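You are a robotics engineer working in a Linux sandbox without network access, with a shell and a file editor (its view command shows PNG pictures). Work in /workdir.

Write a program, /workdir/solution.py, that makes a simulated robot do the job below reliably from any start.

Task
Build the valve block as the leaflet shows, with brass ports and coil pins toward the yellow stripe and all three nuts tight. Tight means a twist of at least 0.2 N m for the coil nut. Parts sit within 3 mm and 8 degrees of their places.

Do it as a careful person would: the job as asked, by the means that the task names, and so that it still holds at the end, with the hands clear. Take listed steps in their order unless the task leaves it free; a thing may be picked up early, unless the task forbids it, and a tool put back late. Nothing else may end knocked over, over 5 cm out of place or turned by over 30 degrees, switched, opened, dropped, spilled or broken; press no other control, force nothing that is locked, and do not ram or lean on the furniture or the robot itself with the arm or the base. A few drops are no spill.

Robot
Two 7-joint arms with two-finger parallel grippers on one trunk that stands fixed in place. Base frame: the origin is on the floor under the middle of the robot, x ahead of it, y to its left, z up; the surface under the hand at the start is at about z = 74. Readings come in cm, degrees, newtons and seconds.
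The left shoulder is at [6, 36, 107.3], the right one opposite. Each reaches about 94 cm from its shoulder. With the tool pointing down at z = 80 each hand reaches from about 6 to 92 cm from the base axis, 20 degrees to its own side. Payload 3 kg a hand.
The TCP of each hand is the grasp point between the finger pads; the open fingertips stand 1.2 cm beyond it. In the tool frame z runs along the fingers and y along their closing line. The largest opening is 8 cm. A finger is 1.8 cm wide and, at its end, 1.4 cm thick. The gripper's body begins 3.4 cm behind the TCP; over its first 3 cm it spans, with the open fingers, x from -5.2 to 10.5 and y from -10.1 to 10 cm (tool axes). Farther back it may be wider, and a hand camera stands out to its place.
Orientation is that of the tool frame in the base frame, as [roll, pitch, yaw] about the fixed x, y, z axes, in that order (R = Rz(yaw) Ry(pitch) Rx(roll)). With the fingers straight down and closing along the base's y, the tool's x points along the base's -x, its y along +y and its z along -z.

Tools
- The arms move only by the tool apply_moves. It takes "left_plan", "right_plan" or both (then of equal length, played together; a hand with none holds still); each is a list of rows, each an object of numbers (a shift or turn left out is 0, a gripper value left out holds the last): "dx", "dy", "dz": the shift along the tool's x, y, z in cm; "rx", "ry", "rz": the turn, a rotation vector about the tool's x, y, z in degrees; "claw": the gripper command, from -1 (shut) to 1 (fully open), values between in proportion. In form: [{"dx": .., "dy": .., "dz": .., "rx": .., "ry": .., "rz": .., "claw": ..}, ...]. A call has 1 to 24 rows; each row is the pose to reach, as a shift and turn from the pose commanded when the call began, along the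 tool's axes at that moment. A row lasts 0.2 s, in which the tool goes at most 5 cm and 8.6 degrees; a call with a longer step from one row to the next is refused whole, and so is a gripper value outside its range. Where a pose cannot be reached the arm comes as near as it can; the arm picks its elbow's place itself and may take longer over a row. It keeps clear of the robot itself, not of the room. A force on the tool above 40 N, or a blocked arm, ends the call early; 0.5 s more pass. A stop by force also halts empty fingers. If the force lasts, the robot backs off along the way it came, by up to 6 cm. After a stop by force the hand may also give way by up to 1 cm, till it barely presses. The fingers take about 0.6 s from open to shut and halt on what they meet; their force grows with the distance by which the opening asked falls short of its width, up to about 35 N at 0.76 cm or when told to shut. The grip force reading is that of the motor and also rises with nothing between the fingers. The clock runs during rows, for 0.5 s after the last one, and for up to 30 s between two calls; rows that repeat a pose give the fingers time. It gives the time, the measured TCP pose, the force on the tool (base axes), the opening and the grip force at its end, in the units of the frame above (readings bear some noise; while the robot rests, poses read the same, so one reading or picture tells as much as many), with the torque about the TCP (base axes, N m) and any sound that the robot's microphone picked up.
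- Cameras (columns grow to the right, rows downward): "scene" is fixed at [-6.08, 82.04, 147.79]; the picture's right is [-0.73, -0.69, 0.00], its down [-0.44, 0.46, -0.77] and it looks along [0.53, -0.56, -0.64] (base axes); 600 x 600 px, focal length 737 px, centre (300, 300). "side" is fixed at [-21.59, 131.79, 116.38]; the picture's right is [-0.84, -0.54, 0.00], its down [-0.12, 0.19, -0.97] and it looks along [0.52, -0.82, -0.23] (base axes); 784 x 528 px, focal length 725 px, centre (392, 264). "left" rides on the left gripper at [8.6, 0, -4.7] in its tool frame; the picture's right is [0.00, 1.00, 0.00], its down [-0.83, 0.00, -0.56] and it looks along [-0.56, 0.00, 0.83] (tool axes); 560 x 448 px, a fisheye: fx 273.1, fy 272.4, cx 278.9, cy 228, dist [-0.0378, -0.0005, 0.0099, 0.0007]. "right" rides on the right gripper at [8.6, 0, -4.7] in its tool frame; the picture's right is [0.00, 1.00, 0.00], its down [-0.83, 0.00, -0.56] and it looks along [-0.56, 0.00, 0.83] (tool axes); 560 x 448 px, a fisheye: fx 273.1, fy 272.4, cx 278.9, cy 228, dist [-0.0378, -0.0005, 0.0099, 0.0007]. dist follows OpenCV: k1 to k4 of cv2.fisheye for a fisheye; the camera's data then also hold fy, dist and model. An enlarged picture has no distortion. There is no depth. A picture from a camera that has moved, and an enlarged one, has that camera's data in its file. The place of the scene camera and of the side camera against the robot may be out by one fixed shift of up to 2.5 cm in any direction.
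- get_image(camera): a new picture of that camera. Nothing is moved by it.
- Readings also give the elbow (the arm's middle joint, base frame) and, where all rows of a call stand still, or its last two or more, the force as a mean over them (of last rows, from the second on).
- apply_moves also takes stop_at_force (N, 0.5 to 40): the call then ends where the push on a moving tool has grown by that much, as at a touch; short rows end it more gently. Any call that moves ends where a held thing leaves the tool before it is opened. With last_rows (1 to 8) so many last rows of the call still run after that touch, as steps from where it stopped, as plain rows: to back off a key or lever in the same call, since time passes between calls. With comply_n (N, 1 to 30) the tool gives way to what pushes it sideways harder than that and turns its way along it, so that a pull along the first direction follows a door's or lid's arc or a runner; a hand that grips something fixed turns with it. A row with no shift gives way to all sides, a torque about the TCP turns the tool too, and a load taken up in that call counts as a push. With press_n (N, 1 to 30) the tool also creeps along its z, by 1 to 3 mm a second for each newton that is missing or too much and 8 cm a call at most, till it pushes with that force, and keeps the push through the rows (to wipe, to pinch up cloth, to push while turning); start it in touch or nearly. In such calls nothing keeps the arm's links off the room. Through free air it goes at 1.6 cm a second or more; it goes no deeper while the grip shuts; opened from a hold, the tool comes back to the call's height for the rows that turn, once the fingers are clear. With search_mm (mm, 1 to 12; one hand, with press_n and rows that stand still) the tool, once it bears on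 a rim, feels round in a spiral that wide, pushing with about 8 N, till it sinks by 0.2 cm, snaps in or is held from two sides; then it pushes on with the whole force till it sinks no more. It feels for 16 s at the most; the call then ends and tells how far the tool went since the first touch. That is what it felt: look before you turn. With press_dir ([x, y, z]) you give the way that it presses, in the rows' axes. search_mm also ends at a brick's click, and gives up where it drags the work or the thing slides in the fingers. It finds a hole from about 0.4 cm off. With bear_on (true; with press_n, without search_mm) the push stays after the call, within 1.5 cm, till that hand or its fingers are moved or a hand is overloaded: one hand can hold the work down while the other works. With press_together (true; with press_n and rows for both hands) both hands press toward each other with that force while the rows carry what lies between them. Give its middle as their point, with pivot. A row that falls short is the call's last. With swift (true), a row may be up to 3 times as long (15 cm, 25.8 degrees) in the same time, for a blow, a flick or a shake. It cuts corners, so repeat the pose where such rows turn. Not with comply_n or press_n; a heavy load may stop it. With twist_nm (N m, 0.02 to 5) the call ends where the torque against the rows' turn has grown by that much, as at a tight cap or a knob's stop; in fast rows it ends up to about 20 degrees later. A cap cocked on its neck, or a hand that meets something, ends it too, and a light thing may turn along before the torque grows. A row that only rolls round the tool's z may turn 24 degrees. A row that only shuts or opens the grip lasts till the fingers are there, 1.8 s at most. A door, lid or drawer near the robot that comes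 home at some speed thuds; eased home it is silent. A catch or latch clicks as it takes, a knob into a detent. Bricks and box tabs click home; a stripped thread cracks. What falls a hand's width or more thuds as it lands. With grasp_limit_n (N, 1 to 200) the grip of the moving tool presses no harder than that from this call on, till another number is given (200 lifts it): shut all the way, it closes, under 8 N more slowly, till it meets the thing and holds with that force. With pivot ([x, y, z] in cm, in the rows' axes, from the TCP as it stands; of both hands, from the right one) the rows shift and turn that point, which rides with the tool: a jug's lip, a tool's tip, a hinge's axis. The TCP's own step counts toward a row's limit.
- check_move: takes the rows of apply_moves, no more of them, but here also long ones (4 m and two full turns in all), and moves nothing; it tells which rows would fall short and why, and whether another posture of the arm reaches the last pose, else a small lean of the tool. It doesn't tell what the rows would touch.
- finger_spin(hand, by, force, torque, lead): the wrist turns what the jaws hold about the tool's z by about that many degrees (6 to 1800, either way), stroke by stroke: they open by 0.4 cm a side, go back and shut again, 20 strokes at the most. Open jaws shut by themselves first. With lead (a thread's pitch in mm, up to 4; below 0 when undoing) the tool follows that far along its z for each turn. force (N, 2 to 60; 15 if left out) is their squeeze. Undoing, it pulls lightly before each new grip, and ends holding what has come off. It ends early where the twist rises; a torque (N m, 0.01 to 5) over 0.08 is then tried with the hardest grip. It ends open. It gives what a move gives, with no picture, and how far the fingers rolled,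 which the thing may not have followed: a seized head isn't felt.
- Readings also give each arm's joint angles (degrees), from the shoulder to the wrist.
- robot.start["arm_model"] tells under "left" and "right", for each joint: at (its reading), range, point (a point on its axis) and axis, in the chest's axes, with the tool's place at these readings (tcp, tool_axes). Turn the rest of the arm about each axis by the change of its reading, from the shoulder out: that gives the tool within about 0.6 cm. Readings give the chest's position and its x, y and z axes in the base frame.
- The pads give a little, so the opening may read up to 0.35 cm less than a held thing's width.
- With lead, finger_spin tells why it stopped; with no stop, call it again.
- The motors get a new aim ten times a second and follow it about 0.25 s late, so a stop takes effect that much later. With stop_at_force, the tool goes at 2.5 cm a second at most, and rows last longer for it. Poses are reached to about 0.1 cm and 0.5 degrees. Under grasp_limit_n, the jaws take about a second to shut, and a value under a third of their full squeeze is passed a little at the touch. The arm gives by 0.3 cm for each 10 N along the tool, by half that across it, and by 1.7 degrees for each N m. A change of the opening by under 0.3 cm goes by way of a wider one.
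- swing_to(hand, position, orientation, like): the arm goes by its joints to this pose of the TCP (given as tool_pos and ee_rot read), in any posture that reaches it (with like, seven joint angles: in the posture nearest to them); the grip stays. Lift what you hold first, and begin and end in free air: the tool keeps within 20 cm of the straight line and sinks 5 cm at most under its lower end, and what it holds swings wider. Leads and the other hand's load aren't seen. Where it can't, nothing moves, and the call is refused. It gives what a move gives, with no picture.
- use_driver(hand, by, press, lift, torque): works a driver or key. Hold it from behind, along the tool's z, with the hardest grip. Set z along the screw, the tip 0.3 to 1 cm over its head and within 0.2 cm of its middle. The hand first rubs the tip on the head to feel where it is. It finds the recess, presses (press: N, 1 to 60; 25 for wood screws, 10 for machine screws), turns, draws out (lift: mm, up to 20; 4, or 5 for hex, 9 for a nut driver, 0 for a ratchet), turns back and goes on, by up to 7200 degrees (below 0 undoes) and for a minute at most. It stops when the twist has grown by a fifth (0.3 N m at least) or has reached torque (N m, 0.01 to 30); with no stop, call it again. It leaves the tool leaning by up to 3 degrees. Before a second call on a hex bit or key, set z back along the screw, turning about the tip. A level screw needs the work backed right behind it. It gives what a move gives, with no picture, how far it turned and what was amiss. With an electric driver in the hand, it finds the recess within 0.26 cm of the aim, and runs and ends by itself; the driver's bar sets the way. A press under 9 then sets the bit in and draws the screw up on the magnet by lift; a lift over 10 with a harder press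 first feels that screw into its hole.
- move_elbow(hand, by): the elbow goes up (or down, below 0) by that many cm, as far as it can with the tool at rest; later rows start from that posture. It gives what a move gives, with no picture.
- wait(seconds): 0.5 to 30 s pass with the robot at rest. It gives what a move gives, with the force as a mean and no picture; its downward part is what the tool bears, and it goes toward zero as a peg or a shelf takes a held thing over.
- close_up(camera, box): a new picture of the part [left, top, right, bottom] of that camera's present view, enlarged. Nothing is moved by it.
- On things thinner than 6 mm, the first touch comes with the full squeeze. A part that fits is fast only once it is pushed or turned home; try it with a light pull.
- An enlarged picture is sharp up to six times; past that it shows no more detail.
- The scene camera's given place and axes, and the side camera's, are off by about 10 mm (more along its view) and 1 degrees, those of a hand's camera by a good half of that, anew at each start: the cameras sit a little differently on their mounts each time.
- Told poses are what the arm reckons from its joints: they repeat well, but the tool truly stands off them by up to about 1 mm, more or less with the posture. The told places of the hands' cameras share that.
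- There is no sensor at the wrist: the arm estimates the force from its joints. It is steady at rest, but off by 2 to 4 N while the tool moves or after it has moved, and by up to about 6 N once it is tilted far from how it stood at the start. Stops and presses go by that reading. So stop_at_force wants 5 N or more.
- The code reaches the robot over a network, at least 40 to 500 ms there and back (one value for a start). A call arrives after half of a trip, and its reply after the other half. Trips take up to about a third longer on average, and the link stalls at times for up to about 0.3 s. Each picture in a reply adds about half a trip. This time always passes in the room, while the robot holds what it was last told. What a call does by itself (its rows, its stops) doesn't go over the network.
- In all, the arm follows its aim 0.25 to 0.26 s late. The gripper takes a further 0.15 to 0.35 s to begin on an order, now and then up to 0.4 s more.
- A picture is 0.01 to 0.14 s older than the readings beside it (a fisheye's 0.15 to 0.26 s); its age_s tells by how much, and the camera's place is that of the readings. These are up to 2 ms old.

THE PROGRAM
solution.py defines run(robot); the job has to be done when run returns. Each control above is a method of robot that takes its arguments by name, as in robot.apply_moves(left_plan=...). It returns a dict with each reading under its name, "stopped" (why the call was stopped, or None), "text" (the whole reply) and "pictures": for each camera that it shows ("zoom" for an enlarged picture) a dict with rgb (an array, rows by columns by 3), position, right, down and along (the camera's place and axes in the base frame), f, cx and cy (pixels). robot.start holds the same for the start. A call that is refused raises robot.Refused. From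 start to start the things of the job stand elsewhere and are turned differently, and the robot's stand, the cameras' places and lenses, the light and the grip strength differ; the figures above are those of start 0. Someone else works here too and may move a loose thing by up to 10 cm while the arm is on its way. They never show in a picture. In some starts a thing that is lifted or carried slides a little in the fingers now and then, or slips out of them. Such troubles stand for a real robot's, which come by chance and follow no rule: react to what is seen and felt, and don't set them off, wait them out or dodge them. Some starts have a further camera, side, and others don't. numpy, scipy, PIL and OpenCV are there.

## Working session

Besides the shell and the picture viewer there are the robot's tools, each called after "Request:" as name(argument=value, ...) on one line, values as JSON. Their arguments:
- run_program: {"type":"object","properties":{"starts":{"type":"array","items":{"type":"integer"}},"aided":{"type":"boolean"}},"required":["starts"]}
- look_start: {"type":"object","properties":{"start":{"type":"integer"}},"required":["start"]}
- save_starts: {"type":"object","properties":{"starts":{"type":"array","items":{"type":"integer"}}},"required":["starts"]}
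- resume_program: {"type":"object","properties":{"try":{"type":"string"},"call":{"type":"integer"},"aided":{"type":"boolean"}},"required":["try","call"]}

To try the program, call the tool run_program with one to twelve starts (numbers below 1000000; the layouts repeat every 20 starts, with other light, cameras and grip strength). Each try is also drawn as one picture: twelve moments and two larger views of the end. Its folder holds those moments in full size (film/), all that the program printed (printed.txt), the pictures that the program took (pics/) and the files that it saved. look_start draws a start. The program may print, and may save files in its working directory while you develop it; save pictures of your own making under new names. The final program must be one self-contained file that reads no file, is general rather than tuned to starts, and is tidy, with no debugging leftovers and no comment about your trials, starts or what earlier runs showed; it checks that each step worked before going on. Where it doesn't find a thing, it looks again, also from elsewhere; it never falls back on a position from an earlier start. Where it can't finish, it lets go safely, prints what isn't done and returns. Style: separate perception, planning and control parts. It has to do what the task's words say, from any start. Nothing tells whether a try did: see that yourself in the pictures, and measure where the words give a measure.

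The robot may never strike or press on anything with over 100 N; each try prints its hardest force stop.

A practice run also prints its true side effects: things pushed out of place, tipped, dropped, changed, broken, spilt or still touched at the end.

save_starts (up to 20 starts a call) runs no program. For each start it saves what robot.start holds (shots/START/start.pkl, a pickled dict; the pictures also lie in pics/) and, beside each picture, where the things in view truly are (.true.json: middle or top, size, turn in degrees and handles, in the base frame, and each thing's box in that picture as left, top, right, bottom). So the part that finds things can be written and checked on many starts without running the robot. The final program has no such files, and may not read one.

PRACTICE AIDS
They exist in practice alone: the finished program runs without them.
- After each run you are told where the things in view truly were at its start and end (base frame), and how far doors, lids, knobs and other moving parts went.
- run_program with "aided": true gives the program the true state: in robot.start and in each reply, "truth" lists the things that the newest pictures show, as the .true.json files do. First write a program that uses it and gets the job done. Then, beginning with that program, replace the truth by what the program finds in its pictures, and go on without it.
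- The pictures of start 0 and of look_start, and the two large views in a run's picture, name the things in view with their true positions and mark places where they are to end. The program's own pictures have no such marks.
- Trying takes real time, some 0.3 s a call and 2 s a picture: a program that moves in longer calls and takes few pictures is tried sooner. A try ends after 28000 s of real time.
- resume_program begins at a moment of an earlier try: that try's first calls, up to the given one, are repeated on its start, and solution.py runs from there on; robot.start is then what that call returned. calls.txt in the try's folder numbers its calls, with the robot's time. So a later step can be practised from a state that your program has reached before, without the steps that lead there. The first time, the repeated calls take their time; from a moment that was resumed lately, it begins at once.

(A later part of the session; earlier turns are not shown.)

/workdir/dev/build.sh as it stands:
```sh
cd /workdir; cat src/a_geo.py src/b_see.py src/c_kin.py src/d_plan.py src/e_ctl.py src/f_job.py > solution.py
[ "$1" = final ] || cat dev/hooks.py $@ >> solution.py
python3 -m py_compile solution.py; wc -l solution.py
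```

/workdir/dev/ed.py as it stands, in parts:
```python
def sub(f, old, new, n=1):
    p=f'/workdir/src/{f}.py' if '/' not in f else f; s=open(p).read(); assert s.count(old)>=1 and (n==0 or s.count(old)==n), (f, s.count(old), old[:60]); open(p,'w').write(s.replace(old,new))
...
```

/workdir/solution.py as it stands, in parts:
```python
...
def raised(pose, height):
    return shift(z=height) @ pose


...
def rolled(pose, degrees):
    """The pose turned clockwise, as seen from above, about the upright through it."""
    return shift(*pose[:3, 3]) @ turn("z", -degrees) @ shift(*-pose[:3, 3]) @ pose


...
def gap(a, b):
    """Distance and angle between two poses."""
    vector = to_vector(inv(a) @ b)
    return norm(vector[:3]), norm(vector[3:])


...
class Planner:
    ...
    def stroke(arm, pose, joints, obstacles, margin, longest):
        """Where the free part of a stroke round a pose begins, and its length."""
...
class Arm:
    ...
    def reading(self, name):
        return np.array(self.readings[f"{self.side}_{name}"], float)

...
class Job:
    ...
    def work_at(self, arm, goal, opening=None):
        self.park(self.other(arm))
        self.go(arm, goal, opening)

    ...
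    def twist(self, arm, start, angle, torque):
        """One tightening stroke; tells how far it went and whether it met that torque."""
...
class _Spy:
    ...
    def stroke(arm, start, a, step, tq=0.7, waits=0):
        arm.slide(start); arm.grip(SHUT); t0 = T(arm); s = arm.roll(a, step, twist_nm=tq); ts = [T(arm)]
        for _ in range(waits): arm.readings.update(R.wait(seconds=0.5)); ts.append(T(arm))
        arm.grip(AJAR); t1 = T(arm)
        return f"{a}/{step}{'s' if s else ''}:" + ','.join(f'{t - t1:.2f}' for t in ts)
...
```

```bash
cd /workdir; cat src/f_job.py
```

```text
class Job:
    """The steps of building the valve block."""

    SURVEY = {"left": ((48, 20, 15), (46, 35, -5), (42, 50, 12)), "right": ((48, -5, 15), (48, -17, -5), (48, -25, 15))}
    CALIBRATION = ((-125, 5, 18), (-65, 30, 21), (0, -5, 21), (60, 5, 17), (125, 20, 19))
    ATTEMPTS = 8
    RUN_DOWN = 0.21
    SEATED_TWIST, MOST_TWIST = 0.27, 0.7

    def __init__(self, robot):
        self.robot = robot
        self.troubles = (Failure, robot.Refused)
        readings = dict(robot.start)
        self.arms = [Arm(robot, side, readings) for side in ("left", "right")]
        self.bench = Bench(arm.chain.column for arm in self.arms)
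        self.planner = Planner(self.bench, self.arms)
        self.surveys = 0
        self.tight = set()

    # ---- Getting about and looking ----

    def other(self, arm):
        return self.arms[1 - self.arms.index(arm)]

    def go(self, arm, goal, opening=None):
        arm.travel(goal, self.bench.obstacles() + self.other(arm).boxes(), None if arm.load else opening)

    def park(self, arm):
        if not near(arm.pose, PARKING[arm.side], 1, 3):
            self.go(arm, PARKING[arm.side])

    def work_at(self, arm, goal, opening=None):
        self.park(self.other(arm))
        self.go(arm, goal, opening)

    def look(self, arm):
        return arm.camera.wide().without(arm.load_boxes() + self.other(arm).boxes())

    def survey(self):
        """Views of the whole table, each time from somewhat different places."""
        ahead, aside, yaw = ((0, 0, 0), (7, -4, 15), (-5, 4, -15))[self.surveys % 3]
        self.surveys += 1
        views = {}
        for arm in sorted(self.arms, key=lambda arm: gap(arm.pose, PARKING[arm.side])[0], reverse=True):
            views[arm] = []
            for x, y, pitch in self.SURVEY[arm.side]:
                self.work_at(arm, hand_pose((x + ahead, y + aside, 108), yaw, pitch), SHUT)
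                views[arm].append(self.look(arm))
        return views

    def calibrate(self, arm):
        """Finds how the arm's camera sits on its mount, from views all round the manifold."""
        bench, sightings = self.bench, []
        for roll, pitch, distance in self.CALIBRATION:
            middle = moved(bench.manifold, (0, 0, BLOCK_TOP))
            pose = self.planner.viewpoint(arm, middle, roll, pitch, distance)
            if pose is not None:
                self.work_at(arm, pose, OPEN)
                view = arm.camera.zoom(middle, 11)
                fit = sight_bare_manifold(view, bench.manifold)
                if fit.agreement > 0.55:
                    sightings.append((view, fit.pose))
        if len(sightings) < 3:
            raise Failure("the manifold was not seen well enough")
        error, fit = calibrate(sightings, MANIFOLD.model, upright(sightings[0][1]))
        if fit.agreement < 0.5:
            raise Failure("the views of the manifold do not agree")
        arm.camera.error, bench.manifold = arm.camera.error @ error, fit.pose
        return error

    def get_ready(self):
        """Finds everything, and returns the bodies in the order that the leaflet shows."""
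        views = self.survey()
        self.bench.find_fixtures(sum(views.values(), []))
        self.bench.find_walls(sum(views.values(), []))
        for arm in self.arms:
            arm.chain.walls = self.bench.walls
        errors = {arm: self.calibrate(arm) for arm in self.arms[::-1]}
        views = [view.corrected(errors[arm]) for arm in self.arms for view in views[arm]]
        self.bench.leaflet = find_leaflet(views)
        self.bench.find_parts(views)
        return read_leaflet(views, self.bench.leaflet)

    def take_stock(self):
        views = sum(self.survey().values(), [])
        self.bench.find_fixtures(views)
        self.bench.find_parts(views, [arm.load.kind for arm in self.arms if arm.load])

    def see_station(self, arm, station):
        point = moved(self.bench.manifold, (0.65 * STATIONS[station], 0, 4))
        return arm.camera.zoom(point, 8).without(arm.load_boxes() + self.other(arm).boxes())

    def check_station(self, arm, kind, station):
        """Looks from where the hand is; tells where such a part sits on that post, if one does."""
        view = self.see_station(arm, station)
        self.bench.sight_manifold(view.without([Thing(kind, self.bench.seat(station, kind)).box(0.3)]))
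        return self.bench.sight_on_post(view, kind, station)

    def visit_station(self, kind, station):
        """Goes to look at a station; tells where such a part sits on its post, if one does."""
        above = self.bench.post(station, POST_TOP + 4)
        for yaw, arm in itertools.product((90, 270), self.arms):
            if self.planner.accessible(arm, above @ hand_pose((0, 0, 0), yaw), OPEN, self.bench.obstacles(), 1.0):
                self.work_at(arm, above @ hand_pose((0, 0, 0), yaw), OPEN)
                return self.check_station(arm, kind, station)
        raise Failure("no hand can get over the manifold")

    # ---- Moving parts ----

    def take(self, thing, grasp):
        """Comes down on a part from just above it and grips it."""
        arm = grasp.arm
        pose = grasp_pose(thing, grasp)
        arm.slide(raised(pose, 2.7), 1.0)
        if arm.lower(pose, gain=1.0) > 0.3:
            self.bench.felt += hand_boxes(arm.width, raised(arm.pose, -2.0))[0:6:3]
            raise Failure(f"the fingers met something beside the {thing.kind.name}")
        arm.grip(SHUT)
        if arm.width < EMPTY:
            raise Failure(f"the fingers missed the {thing.kind.name}")
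        held, planned = inv(arm.pose) @ thing.pose, inv(grip_pose(thing, grasp))
        if not grasp.twist:
            planned[[0, 2], 3] = held[[0, 2], 3]
        arm.load = Thing(thing.kind, planned)

    def see_load(self, arm):
        """The pose in the hand at which the held part shows."""
        view = arm.camera.zoom(moved(arm.pose, arm.load.middle), 4.0)
        return sight_in_hand(view, arm.load.kind, arm.pose, arm.load.pose)

    def let_go(self, arm, opening):
        arm.grip(opening)
        arm.load = None
        arm.rise(TRAVEL_HEIGHT - 1)

    def set_down(self, arm, pose):
        load, goal = arm.load, setting_pose(pose, arm.load)
        self.work_at(arm, raised(goal, 3))
        arm.lower(goal, 0.3)
        self.let_go(arm, min(8.0, arm.width + 1.6))
        self.bench.loose.append(Thing(load.kind, upright(goal @ load.pose, load.kind.middle)))

    def fetch(self, kind, station):
        """Picks up a part in a grip that suits the station, first moving or righting it if need be; returns the arm."""
        for _ in range(12):
            thing, grasp, relay = self.planner.transfer(kind, station)
            arm, expected = grasp.arm, copy.copy(thing)
            self.planner.setbacks.append((thing.kind, arm, grasp.yaw))
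            self.work_at(arm, look_pose(thing, grasp), grasp.opening)
            self.bench.sight_part(arm.camera.zoom(thing.middle, 6.5), thing)
            if thing.lies_like(expected) and self.planner.can_take(thing, grasp, self.bench.obstacles(but=thing), 0.0):
                self.take(thing, grasp)
                self.bench.loose.remove(thing)
                if relay is None:
                    return arm
                arm.rise(TRAVEL_HEIGHT)
                self.set_down(arm, relay)
            self.planner.setbacks.pop()
        raise Failure(f"no good grip on a {kind.name} was found")

    def carry_to_post(self, kind, station):
        """Brings a part to just over the tip of its post, and returns the arm that holds it."""
        arm, over = self.fetch(kind, station), POST_TOP - SEAT[kind.layer]
        first_seen = self.see_load(arm)
        if not near(first_seen, arm.load.pose, 0.6, 5):
            raise Failure(f"the {kind.name} does not lie in the hand as it should")
        arm.rise(TRAVEL_HEIGHT)
        self.go(arm, raised(self.seated(arm, station), over + 2.0))
        self.bench.sight_manifold(self.see_station(arm, station))
        arm.load.pose = slid_in_hand(arm.load.pose, first_seen, self.see_load(arm), arm.camera.mount[:3, 3])
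        self.release_pose(arm, station)
        arm.line_up(self.seated(arm, station), over + 1.1, over + 0.4)
        return arm

    def take_on_post(self, kind, station, place):
        """Grips a part that hangs on its post and turns it straight; returns the arm that holds it."""
        thing = Thing(kind, self.bench.seat(station, kind) @ (shift(z=place[2, 3]) if kind is NUT else place))
        grasp = self.planner.grasp_on_post(thing, station)
        arm = grasp.arm
        self.work_at(arm, look_pose(thing, grasp), AJAR)
        self.take(thing, grasp)
        arm.slide(level(self.seated(arm, station), arm.pose[2, 3]), 0.3)
        return arm

    def seated(self, arm, station):
        """The hand's pose with the part that it holds on its seat."""
        return self.bench.seat(station, arm.load.kind) @ inv(arm.load.pose)

    def release_pose(self, arm, station):
        height = self.planner.release_height(arm.load.kind, station, inv(arm.load.pose), leeway=0.3)
        if height is None:
            raise Failure(f"the {arm.load.kind.name} has slid too far in the fingers")
        return raised(self.seated(arm, station), height)

    def slide_on(self, arm, station):
        """Slides the held plate, body or coil down its post."""
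        kind, bottom = arm.load.kind, self.release_pose(arm, station)
        axis = self.bench.seat(station, kind)
        entered = raised(self.seated(arm, station), POST_SHOULDER + 0.35 - SEAT[kind.layer])
        if entered[2, 3] < arm.pose[2, 3] and arm.lower(entered, 0.2) > 0.3:
            raise Failure(f"the {kind.name} missed the tip of its post")
        for yaw in (0, 2.5, -2.5, 0.5):
            goal = axis @ turn("z", yaw) @ inv(axis) @ bottom
            if yaw:
                arm.slide(level(goal, arm.pose[2, 3] + 0.4), 0.3)
            arm.stir(0.18)
            if arm.lower(goal, 0.3, gain=0.5) < 0.25:
                return self.let_go(arm, AJAR)
        raise Failure(f"the {kind.name} caught on its way down the post")

    # ---- Nuts ----

    def screw_on(self, arm, station):
        """Starts the held nut on its thread and runs it down to a turn or so short of the coil."""
        seated, axis = self.seated(arm, station), self.bench.seat(station, NUT)
        height, tip = arm.pose[2, 3] - seated[2, 3], POST_TOP - SEAT["nut"]
        if height > tip + 0.2 and not 0 < arm.lower(raised(seated, tip - 0.8), 0.06) < 1.2:
            raise Failure("the nut did not meet the tip of its post")
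        start = raised(arm.aim, -0.1)
        arm.move([axis @ shift(z=-THREAD_PITCH * angle / 360) @ turn("z", -angle) @ inv(axis) @ start
                  for angle in np.linspace(8, 168, 21)])
        arm.grip(AJAR)
        arm.load, height = None, min(height, tip) - THREAD_PITCH * 168 / 360
        middle = hand_pose(self.planner.nut_grip(station) + height * UP, heading(-start[:3, 0]) - 84)
        joints = arm.chain.solve(middle, arm.joints)
        first, stroke = self.planner.stroke(arm, middle, joints, self.bench.fixed_boxes(), 0.3, 170)
        if stroke < 30:
            raise Failure("there is no room to turn the nut")
        arm.slide(rolled(middle, first))
        while height > self.RUN_DOWN + 0.01:
            angle = min(stroke, (height - self.RUN_DOWN) / THREAD_PITCH * 360)
            height -= THREAD_PITCH * angle / 360
            arm.slide(raised(arm.aim, -THREAD_PITCH * angle / 360))
            if arm.roll(angle, opening=SHUT) or arm.width < EMPTY:
                raise Failure("the nut did not run down its thread")
            arm.roll(-angle, opening=AJAR)
        arm.rise(TRAVEL_HEIGHT)

    def twist(self, arm, start, angle, torque):
        """One tightening stroke; tells how far it went and whether it met that torque."""
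        arm.slide(start)
        arm.grip(SHUT)
        if arm.width < EMPTY:
            raise Failure("the nut is not on its post")
        stopped = arm.roll(angle, 4.1, twist_nm=torque)
        angle = gap(start, arm.pose)[1]
        arm.grip(AJAR)
        if stopped and "twist" not in stopped and "torque" not in stopped:
            raise Failure(f"the turning hand stopped: {stopped}")
        return angle, bool(stopped)

    def turn_until_tight(self, arm, middle):
        """Turns a nut until strokes running meet the wanted twist, then draws it up as far as the pads hold.

        The twist reading is noisy, so it takes more such strokes where the nut cannot be expected to be down yet.
        """
        room = self.bench.fixed_boxes() + self.other(arm).boxes()
        first, stroke = self.planner.stroke(arm, middle, arm.joints, room, APART - 0.5, LONGEST_STROKE)
        if stroke < 20:
            raise Failure("the hands have no room beside each other")
        start, turned, stops = rolled(middle, first), 0.0, 0
        while stops < (2 if THREAD_PITCH * turned / 360 > 0.75 * self.RUN_DOWN else 4):
            angle, stopped = self.twist(arm, start, stroke, self.SEATED_TWIST)
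            turned, stops = turned + angle, stops + 1 if stopped else 0
            if turned > 1400:
                raise Failure("the nut does not get tight")
        for _ in range(int(np.ceil(160 / stroke))):
            self.twist(arm, start, stroke, self.MOST_TWIST)

    def turn_nut(self, arm, grip, station):
        """Brings a hand round a nut, tightens it and comes off it again."""
        self.go(arm, raised(self.bench.manifold @ grip, 3.8), AJAR)
        self.bench.sight_manifold(self.see_station(arm, station))
        entry = raised(self.bench.manifold @ grip, 0.3)
        arm.line_up(entry, 2.0, 0.0)
        try:
            self.turn_until_tight(arm, raised(entry, -0.25))
            self.tight.add(station)
        finally:
            arm.grip(AJAR)
            arm.slide(entry)
            arm.rise(entry[2, 3] + 3.5)
        self.bench.sight_manifold(self.see_station(arm, station))

    def hold_and_turn(self, plan, station):
        holder, path = plan.holder, [self.bench.manifold @ step for step in plan.path]
        way_in = [pose for a, b in zip(path, path[1:]) for pose in holder.chain.line(a, b, 0.7)]
        self.work_at(holder, path[0], plan.opening)
        holder.change_posture(holder.chain.posture(path[0]))
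        try:
            holder.move(way_in, stop_at_force=TOUCH + 3)
            holder.grip(SHUT)
            self.turn_nut(plan.turner, plan.grip, station)
        finally:
            with contextlib.suppress(Failure):
                self.park(plan.turner)
            holder.grip(plan.opening)
            nearest = min(range(len(way_in)), key=lambda index: gap(way_in[index], holder.aim)[0])
            holder.follow(way_in[nearest::-1], stop_at_force=2 * TOUCH)

    def tighten(self, station):
        for attempt in range(self.ATTEMPTS):
            try:
                if attempt:
                    self.recover()
                    self.visit_station(NUT, station)
                if station not in self.tight:
                    plans = list(itertools.islice(self.planner.tightenings(station), 1 + 3 * attempt))
                    if not plans:
                        raise Failure("the hands have no room beside each other")
                    self.hold_and_turn(plans[3 * attempt % len(plans)], station)
                return
            except self.troubles as trouble:
                print(f"Tightening nut {station + 1}: {trouble}.")

    # ---- The whole job ----

    def draw_back(self):
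        """Frees the fingers and lifts both hands; one that the other holds up goes after it."""
        for arm in self.arms:
            if arm.load and arm.width < EMPTY:
                arm.load = None
            if not arm.load and arm.pose[2, 3] < TRAVEL_HEIGHT - 2:
                arm.grip(min(8.0, max(AJAR, arm.width)))
            with contextlib.suppress(Failure):
                arm.rise(TRAVEL_HEIGHT)
        for arm in self.arms:
            arm.rise(TRAVEL_HEIGHT - 1)
            arm.lift_elbow()

    def recover(self):
        """Draws the hands back, looks at the whole table again and sets down what is still held."""
        self.draw_back()
        self.take_stock()
        for arm in self.arms:
            if arm.load:
                place = next(self.planner.places(arm, arm.load, arm.pose @ arm.load.pose, self.bench.obstacles()), None)
                if place is None:
                    raise Failure(f"there is no room to set the {arm.load.kind.name} down")
                self.set_down(arm, place)

    def put_on(self, kind, station, place):
        """Seats a part from the table, or the one that hangs at that place on the post, and looks that it sits."""
        arm = self.carry_to_post(kind, station) if place is None else self.take_on_post(kind, station, place)
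        if kind is NUT:
            self.screw_on(arm, station)
        else:
            self.slide_on(arm, station)
        if not is_seated(kind, self.check_station(arm, kind, station)):
            raise Failure(f"the {kind.name} is not on its seat")

    def fit(self, kind, station):
        for attempt in range(self.ATTEMPTS):
            try:
                place = None
                if attempt:
                    self.recover()
                    place = self.visit_station(kind, station)
                if not is_seated(kind, place):
                    self.put_on(kind, station, place)
                self.bench.stacks[station].append(kind)
                self.planner.setbacks.clear()
                self.bench.felt.clear()
                return
            except self.troubles as trouble:
                print(f"Station {station + 1}: {trouble}.")
        raise Failure(f"the {kind.name} could not be fitted on station {station + 1}")

    def build(self):
        for attempt in range(3):
            try:
                bodies = self.get_ready()
                break
            except self.troubles as trouble:
                print(f"Looking again: {trouble}.")
        else:
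            raise Failure("the things of the job were not found")
        for layer in ([PLATE] * 3, bodies, [COIL] * 3, [NUT] * 3):
            for station, kind in enumerate(layer):
                self.fit(kind, station)
        for station in range(len(STATIONS)):
            self.tighten(station)

    def finish(self):
        """Lets go, moves the hands clear and tells what is not done."""
        try:
            if any(arm.load or arm.pose[2, 3] < TRAVEL_HEIGHT - 2 for arm in self.arms):
                self.recover()
            for arm in self.arms:
                self.park(arm)
        except self.troubles as trouble:
            print(f"The hands are not parked: {trouble}.")
        for station, stack in enumerate(self.bench.stacks):
            if len(stack) < len(LAYERS):
                print(f"Not done: station {station + 1} lacks its {', '.join(LAYERS[len(stack):])}.")
            elif station not in self.tight:
                print(f"Not done: the nut of station {station + 1} is not known to be tight.")


def run(robot):
    job = Job(robot)
    try:
        job.build()
    except job.troubles as trouble:
        print(f"Giving up: {trouble}.")
    finally:
        job.finish()
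```

```bash
cd /workdir; cat src/e_ctl.py; cat dev/ed.py; cat dev/mock.sh
```

```text
# ======================================================================================
# Control
# ======================================================================================

TOUCH = 7.0
EMPTY = 1.25


class Arm:
    """One arm with its gripper and camera."""

    def __init__(self, robot, side, readings):
        self.robot, self.side, self.readings = robot, side, readings
        self.chain = Chain(robot.start, side)
        self.aim = self.pose
        self.camera = HandCamera(robot, self)
        self.load = None

    def reading(self, name):
        return np.array(self.readings[f"{self.side}_{name}"], float)

    @property
    def pose(self):
        pose = shift(*self.reading("tool_pos"))
        pose[:3, :3] = Rotation.from_euler("xyz", self.reading("ee_rot"), degrees=True).as_matrix()
        return pose

    @property
    def joints(self):
        return self.reading("joint angles")

    @property
    def width(self):
        return float(self.reading("width"))

    def boxes(self):
        return arm_boxes(self.chain, self.joints, self.pose, self.width)

    def load_boxes(self):
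        return [Thing(self.load.kind, self.pose @ self.load.pose).box(0.3)] if self.load else []

    def follow(self, poses, opening=None, **options):
        """Moves through the poses, and tells why it stopped if it did."""
        for first in range(0, len(poses), 21):
            batch = poses[first:first + 21]
            rows = [dict(zip(("dx", "dy", "dz", "rx", "ry", "rz"), to_vector(inv(self.aim) @ pose).round(4).tolist()))
                    for pose in batch]
            if opening is not None:
                rows[0]["claw"] = opening / 4 - 1
            reply = self.robot.apply_moves(**{self.side + "_plan": rows}, **options)
            self.readings.update(reply)
            self.aim = batch[-1]
            if reply["stopped"] or not near(self.aim, self.pose, 0.9, 2.5):
                self.aim = self.pose
                return reply["stopped"] or "it fell short"
        return None

    def move(self, poses, opening=None, **options):
        stopped = self.follow(poses, opening, **options)
        if stopped:
            raise Failure(f"the {self.side} arm stopped: {stopped}")

    def slide(self, goal, step=2.0, **options):
        self.move(self.chain.line(self.aim, goal, step), **options)

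    def rise(self, height):
        if height > self.aim[2, 3]:
            goal = level(self.aim, height)
            self.move([*self.chain.line(self.aim, goal, 1.2), goal])

    def lower(self, goal, step=0.5, gain=0.7):
        """Goes down to a pose or to a touch, making up for the arm's straying; tells how far short it ended."""
        stray = to_vector(inv(self.pose) @ level(goal, self.pose[2, 3]))
        start = self.aim @ to_pose(gain * stray)
        poses = self.chain.line(start, raised(start, goal[2, 3] - self.pose[2, 3]), step)
        stopped = self.follow(poses, stop_at_force=TOUCH)
        self.check_load()
        return self.pose[2, 3] - goal[2, 3] if stopped else 0.0

    def line_up(self, goal, first, second):
        """Comes down over a pose by way of two heights, so that the arm strays no more from the second on."""
        self.slide(raised(goal, first), 1.0)
        if self.lower(raised(goal, second), gain=1.0) > 0.3:
            raise Failure(f"the {self.side} hand met something on its way down")

    def stir(self, radius):
        """Goes once round a small level circle."""
        self.move([shift(*point) @ self.aim for point in ring((0, 0, 0), 2 * radius)[::3]] + [self.aim] * 2)

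    def grip(self, opening):
        self.follow([self.aim], opening)

    def check_load(self):
        if self.load and self.width < EMPTY:
            raise Failure(f"the {self.load.kind.name} slipped from the hand")

    def change_posture(self, goal):
        """Swings the elbow round in small steps while the hand stays, as far as the robot finds a way."""
        pose, start = self.pose, self.joints
        place = dict(position=self.reading("tool_pos").tolist(), orientation=self.reading("ee_rot").tolist())
        for between in np.linspace(start, goal, int(abs(goal - start).max() / 20 + 1.75))[1:]:
            like = self.chain.solve(pose, between)
            if like is not None:
                with contextlib.suppress(self.robot.Refused):
                    self.readings.update(self.robot.swing_to(hand=self.side, like=like.tolist(), **place))
                    self.aim = pose

    def lift_elbow(self):
        self.readings.update(self.robot.move_elbow(hand=self.side, by=30))

    def travel(self, goal, obstacles, opening=None):
        width = max(self.width, opening or 0.0)
        for leg in plan_route(self.chain, self.joints, self.aim, goal, width, obstacles):
            if leg.posture is not None:
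                self.change_posture(leg.posture)
            self.move([*leg.poses, *(leg.poses[-1:] or [self.aim])], opening)
        if not near(self.aim, self.pose, 0.25, 0.8):
            self.aim = self.pose
        self.check_load()

    def roll(self, angle, step=22.0, opening=None, **options):
        """Sets the grip, then turns the hand clockwise about the upright through its fingers."""
        angles = np.linspace(0, angle, int(abs(angle) / step) + 2)
        return self.follow([rolled(self.aim, part) for part in angles], opening, **options)
def sub(f, old, new, n=1):
    p=f'/workdir/src/{f}.py' if '/' not in f else f; s=open(p).read(); assert s.count(old)>=1 and (n==0 or s.count(old)==n), (f, s.count(old), old[:60]); open(p,'w').write(s.replace(old,new))
def between(f, a, b, new):
    p=f'/workdir/src/{f}.py' if '/' not in f else f; s=open(p).read(); assert s.count(a)==1,(s.count(a),a); i=s.index(a); j=s.index(b,i+1) if b else len(s); open(p,'w').write(s[:i]+new+s[j:])
cd /workdir/dev; (python3 mock.py "list($1)[0::2]" > /tmp/a.txt 2>&1 & python3 mock.py "list($1)[1::2]" > /tmp/b.txt 2>&1; wait); sort -n /tmp/a.txt /tmp/b.txt | cut -c1-${2:-260}
```

```bash
cd /workdir/dev; cat tw2.py | head -40; cat tw3.py | head -40; grep -n "torque" mock.py
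```

```text
import sys,re,glob,numpy as np
for f in sorted(sum([glob.glob(f'/workdir/runs/{r}*/full.txt') for r in sys.argv[1:]],[])):
    out=[]; last=0
    for l in open(f):
        if 'twist_nm' in l:
            n=int(l.split()[0])
            if n-last>8: out.append([0,0,''])
            last=n; rows,row=eval(re.search(r"plan': (\(.*?\}\))",l)[1]); a=np.linalg.norm([row[k] for k in('rx','ry','rz')]); m=re.search(r'stopped in row (\d+)',l)
            if m: a*=(int(m[1])-1.5)/(rows-1)
            big=float(re.search(r'twist_nm.: ([0-9.]+)',l)[1])>.5; out[-1][big]+=a; out[-1][2]+=('S' if m else '=') if big else ('s' if m else '-')
    print(f.split('/')[-2],*[f'{a:.0f}+{b:.0f} {s};' for a,b,s in out])
import sys,re,glob,numpy as np
def rd(l,s,k): return eval(re.search(s+'_'+k+r': (\[.*?\]|\S+)',l)[1])
for run in sys.argv[1:]:
    L=open(glob.glob(f'/workdir/runs/{run}*/full.txt')[0]).readlines(); last=0; out=[]
    for i,l in enumerate(L):
        if 'twist_nm' in l:
            n=int(l.split()[0]); s='left' if 'left_plan' in l else 'right'
            if n-last>8: out.append(f"\n c{n} {s} g{rd(l,s,'finger_force')}")
            last=n; T=[rd(L[i+k],s,'wrist_torque')[2] for k in (0,1)]; Y=[rd(L[i+k],s,'joint angles')[6] for k in (0,1)]
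            out.append(f"{'s' if 'stopped in' in l else ''}{T[0]-T[1]:.2f}/{Y[0]-Y[1]:.1f}")
    print(run,*out)
52:                if s.tw>440: return s.reply('the torque grew')
```

```bash
cd /workdir/dev; ls ../runs | grep ^034 | head -20; for r in $(ls ../runs | grep ^034); do python3 tw3.py $r | sed 's#/-\?[0-9.]*##g'; done | cut -c1-330 | head -60; grep -n "wrist\|def reply" -A3 mock.py | head -20
```

```text
034_start112
034_start116
034_start134
034_start135
034_start137
034_start140
034_start171
034_start178
034_start179
034_start185
034_start189
034_start193
034_start112 
 c380 right g32.7 0.00 -0.03 -0.01 0.06 0.00 s-0.17 s-0.18 0.33 0.29 
 c442 left g33.2 -0.05 0.02 -0.01 -0.03 0.03 0.08 s-0.15 0.17 0.16 0.07 0.23 0.21 0.18 0.16 0.25 0.23 0.32 s0.02 s0.07 0.25 0.20 0.27 
 c548 left g32.6 0.08 0.05 -0.03 0.00 0.06 0.13 0.17 0.22 s-0.03 s0.01 0.29 0.24
034_start116 
 c516 left g31.7 0.00 -0.03 -0.02 0.01 -0.01 s-0.18 s-0.24 0.33 0.26 
 c572 left g31.8 0.01 0.00 -0.03 0.00 -0.02 s0.02 s-0.16 0.14 0.14 0.16 
 c639 right g31.8 -0.02 -0.03 0.03 0.00 0.01 s-0.16 s-0.13 0.37 0.10 0.28
034_start134 
 c437 left g39.0 0.13 0.06 -0.01 0.13 0.05 -0.11 0.21 s0.14 s-0.13 -0.01 0.03 0.06 
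 c506 right g38.9 0.03 0.04 0.00 0.04 0.01 0.22 s-0.07 s-0.18 0.06 0.07 -0.01 
 c567 left g39.3 -0.02 -0.05 0.06 0.04 0.04 0.04 s-0.10 s-0.08 0.33 0.17 0.31
034_start135 
 c415 right g33.1 -0.02 -0.06 -0.09 -0.06 0.01 0.03 0.02 s-0.17 s-0.01 0.13 0.26 0.24 
 c479 right g32.4 -0.01 0.13 -0.08 -0.07 -0.01 0.24 s-0.09 s-0.10 0.18 0.34 0.16 
 c545 left g33.2 -0.02 -0.09 -0.04 -0.04 0.04 -0.10 s-0.04 s-0.07 0.13 0.17 0.29
034_start137 
 c405 left g22.3 -0.02 -0.02 -0.03 -0.03 -0.02 s-0.15 s-0.09 0.22 0.18 
 c460 left g22.6 -0.03 -0.01 -0.01 0.02 0.01 s-0.08 s-0.08 0.04 0.13 
 c513 right g23.3 0.07 0.02 -0.02 0.00 0.01 0.01 0.05 0.14 0.26 0.18 s-0.01 0.19 s0.09 0.14 s0.16 0.14 0.16 0.17 s-0.09 0.15 0.09 s0.06 s-0.05 0.01 0.05 -0.14
034_start140 
 c525 left g20.5 -0.01 -0.02 0.01 -0.03 -0.01 s-0.08 0.21 s0.09 s-0.05 0.19 0.26 
 c591 left g21.1 0.04 -0.03 -0.08 -0.06 0.01 0.12 s0.10 s0.09 0.16 0.12 0.09 
 c656 left g21.5 -0.05 0.07 0.02 -0.03 0.06 -0.05 -0.06 s-0.09 s-0.04 0.11 0.19 0.17
034_start171 
 c418 left g22.5 -0.04 0.01 -0.04 0.06 -0.02 s-0.10 s0.04 0.03 0.05 
 c479 left g23.0 -0.03 -0.01 -0.02 0.01 0.06 s-0.10 s-0.03 0.15 0.19 
 c539 right g23.0 -0.01 -0.11 s0.01 0.19 s-0.02 0.03 s0.13 -0.01 s-0.29 s-0.08 0.17 0.05 -0.04
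034_start178 
 c390 right g23.0 0.00 -0.03 -0.05 0.02 0.05 0.02 0.11 s-0.11 s-0.05 -0.03 0.01 0.02 
 c460 left g23.2 0.08 -0.03 s0.02 -0.03 0.00 -0.10 0.03 s-0.20 s-0.07 -0.07 0.02 0.12 
 c526 left g23.1 -0.02 0.03 0.03 -0.08 -0.01 0.00 0.06 s-0.08 s-0.10 0.05 0.24 0.13
034_start179 
 c375 right g41.8 -0.05 -0.04 0.06 -0.03 0.05 s-0.10 s-0.01 s0.04 0.49 
 c429 left g41.7 -0.01 0.05 -0.05 0.00 0.03 0.11 s-0.12 s-0.16 0.41 0.50 0.58 
 c491 left g41.4 0.03 0.03 -0.04 0.02 0.00 -0.09 s-0.06 s-0.14 0.08 0.02 0.17
034_start185 
 c385 left g38.4 0.04 0.05 0.07 0.03 -0.03 s-0.09 s0.00 0.16 0.43 
 c441 left g39.1 -0.01 0.00 s-0.11 0.01 s0.02 0.08 s0.03 s-0.06 0.09 0.21 0.18 
 c513 right g39.0 -0.17 s0.01 -0.17 s-0.02 0.12 s-0.02 s-0.17 0.42 0.31 0.11
034_start189 
 c519 left g25.3 -0.08 0.03 -0.02 0.03 0.03 s-0.06 0.16 0.12 s-0.10 s0.01 -0.05 0.03 
 c593 left g25.8 -0.02 0.01 -0.05 -0.02 -0.05 s-0.10 s0.04 0.13 0.15 0.03 
 c656 right g26.2 0.00 -0.02 0.01 -0.03 0.02 0.16 0.15 0.17 0.20 0.09 0.14 -0.01 0.10 -0.08 0.04 0.03 0.04 -0.01 
 c763 right g25.5 0.17 0.13 0.17 0.07 s0.12 0.17 0.17 0.15 0.17 0.18 0.21 0.27 0.13 0.12 0.21 0.15 0.19 0.23 0.22 
 c876 right g25.7 0.19 0.10 0.15 0.13 0.20 0.04 0.16 0.18 0.18 0.17 0.22 0.20 0.19 0.18 0.16 0.19 0.20 0.19 
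 c984 right g26.0 0.24 0.33 0.25 0.22 0.23 0.31 s-0.02 0.31 0.23 0.24 0.30 0.34 0.13 0.26 0.29 0.26 0.32 0.20 
 c1093 right g26.1 0.10 0.11 s0.01 0.03 0.13 0.06 0.07 0.12 0.07 s0.05 s0.16 0.05 -0.01 0.02
034_start193 
 c441 right g41.3 -0.06 -0.02 0.06 0.12 0.00 s0.08 s-0.07 0.31 0.29 
 c502 left g40.9 -0.26 0.25 0.10 -0.09 0.14 0.03 s0.03 s-0.10 0.36 -0.02 0.04 
 c571 left g41.5 -0.19 0.08 0.17 0.06 s-0.13 s-0.02 0.08 -0.05
34:    def reply(s,stopped=None):
35-        for h in s.chain: s.r.update({h+'_tool_pos':s.p[h][:3,3],h+'_ee_rot':Rotation.from_matrix(s.p[h][:3,:3]).as_euler('xyz',degrees=True),h+'_joint angles':s.q[h],h+'_width':s.w[h]})
36-        s.t+=1; return dict(s.r,stopped=stopped)
37-    def check(s,h):
```

```bash
cd /workdir/dev; cat > e1.py <<'EOF'
from ed import *
sub('f_job','self.work_at(arm, raised(goal, 3))','self.work_at(arm, raised(goal, 6))')
sub('f_job','SEATED_TWIST, MOST_TWIST = 0.27, 0.7','LASTING_TWIST, SEATED_TWIST, MOST_TWIST = 0.11, 0.27, 0.7')
sub('f_job','tells how far it went and whether it met that torque.','tells how far it went, whether it met that torque and what twist lasted.')
sub('f_job','''        angle = gap(start, arm.pose)[1]
''','''        angle, held = gap(start, arm.pose)[1], arm.reading("wrist_torque")[2]
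''')
sub('f_job','return angle, bool(stopped)','return angle, bool(stopped), held - arm.reading("wrist_torque")[2]')
sub('f_job','''cannot be expected to be down yet.
''','''cannot be expected to be down yet.
        Weak pads slip on a tight nut before a stroke is stopped; then a twist lasts at the end of stroke after stroke.
''')
sub('f_job','''        start, turned, stops = rolled(middle, first), 0.0, 0
''','''        start, turned, stops, lasting = rolled(middle, first), 0.0, 0, [0.0] * 6
''')
sub('f_job','''            angle, stopped = self.twist(arm, start, stroke, self.SEATED_TWIST)
            turned, stops = turned + angle, stops + 1 if stopped else 0
''','''            angle, stopped, twist = self.twist(arm, start, stroke, self.SEATED_TWIST)
            turned, stops, lasting = turned + angle, stops + 1 if stopped else 0, lasting[1:] + [twist]
            if np.mean(lasting) > self.LASTING_TWIST:
                break
''')
EOF
python3 e1.py; sh build.sh final; awk 'length>120' ../solution.py; python3 -m pyflakes ../solution.py 2>&1 | head; time sh mock.sh 'range(0,20)' 200
```

```text
2020 solution.py
python3.13: No module named pyflakes
0 ok l80n l55c/ l55n 1347/28s
1 ok l80n l60c r55n 1342/17s
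2 ok Rb Rc r55n/ l60c/ l55n 1408/23s
3 ok Rn l55n l55c r60n/ 1414/29s
4 ok Rp Rn r80n l60c l70n 1394/24s LIMITl7@2
5 ok l80n l65c r55n 1342/21s
6 ok l55n l70c r55n 1312/18s
7 ok l80n l75c l80c 1353/25s
8 ok Rp l80c r75c l55n 1339/25s
9 ok l80n l60c/ r60n 1356/26s LIMITr1@12
10 ok Rn l55n r60c/ r55n 1408/29s
11 ok Rb l80n l80c r55n 1312/19s
12 ok Rn r80n l55c/ l55n 1353/29s
13 ok Rc r80n r60c l80n 1392/23s
14 ok Rc l55n r75c l55n 1395/20s
15 ok Rp r55n r60c l55n 1317/26s
16 ok l80n l70c r70n 1288/23s LIMITl3@12
17 ok Rb Rc l80n l65c r55n 1309/20s
18 ok Rp Rc r55n r55c/ l60n 1432/22s
19 ok r80n l60c/ l55n 1328/24s
real	4m2.627s
user	7m44.274s
sys	0m0.370s
```

```bash
cd /workdir; cp solution.py dev/final_v2.py; tail -12 solution.py; grep -n "open(\|pickle\|truth\|imwrite" solution.py
```

```text
            elif station not in self.tight:
                print(f"Not done: the nut of station {station + 1} is not known to be tight.")


def run(robot):
    job = Job(robot)
    try:
        job.build()
    except job.troubles as trouble:
        print(f"Giving up: {trouble}.")
    finally:
        job.finish()
```

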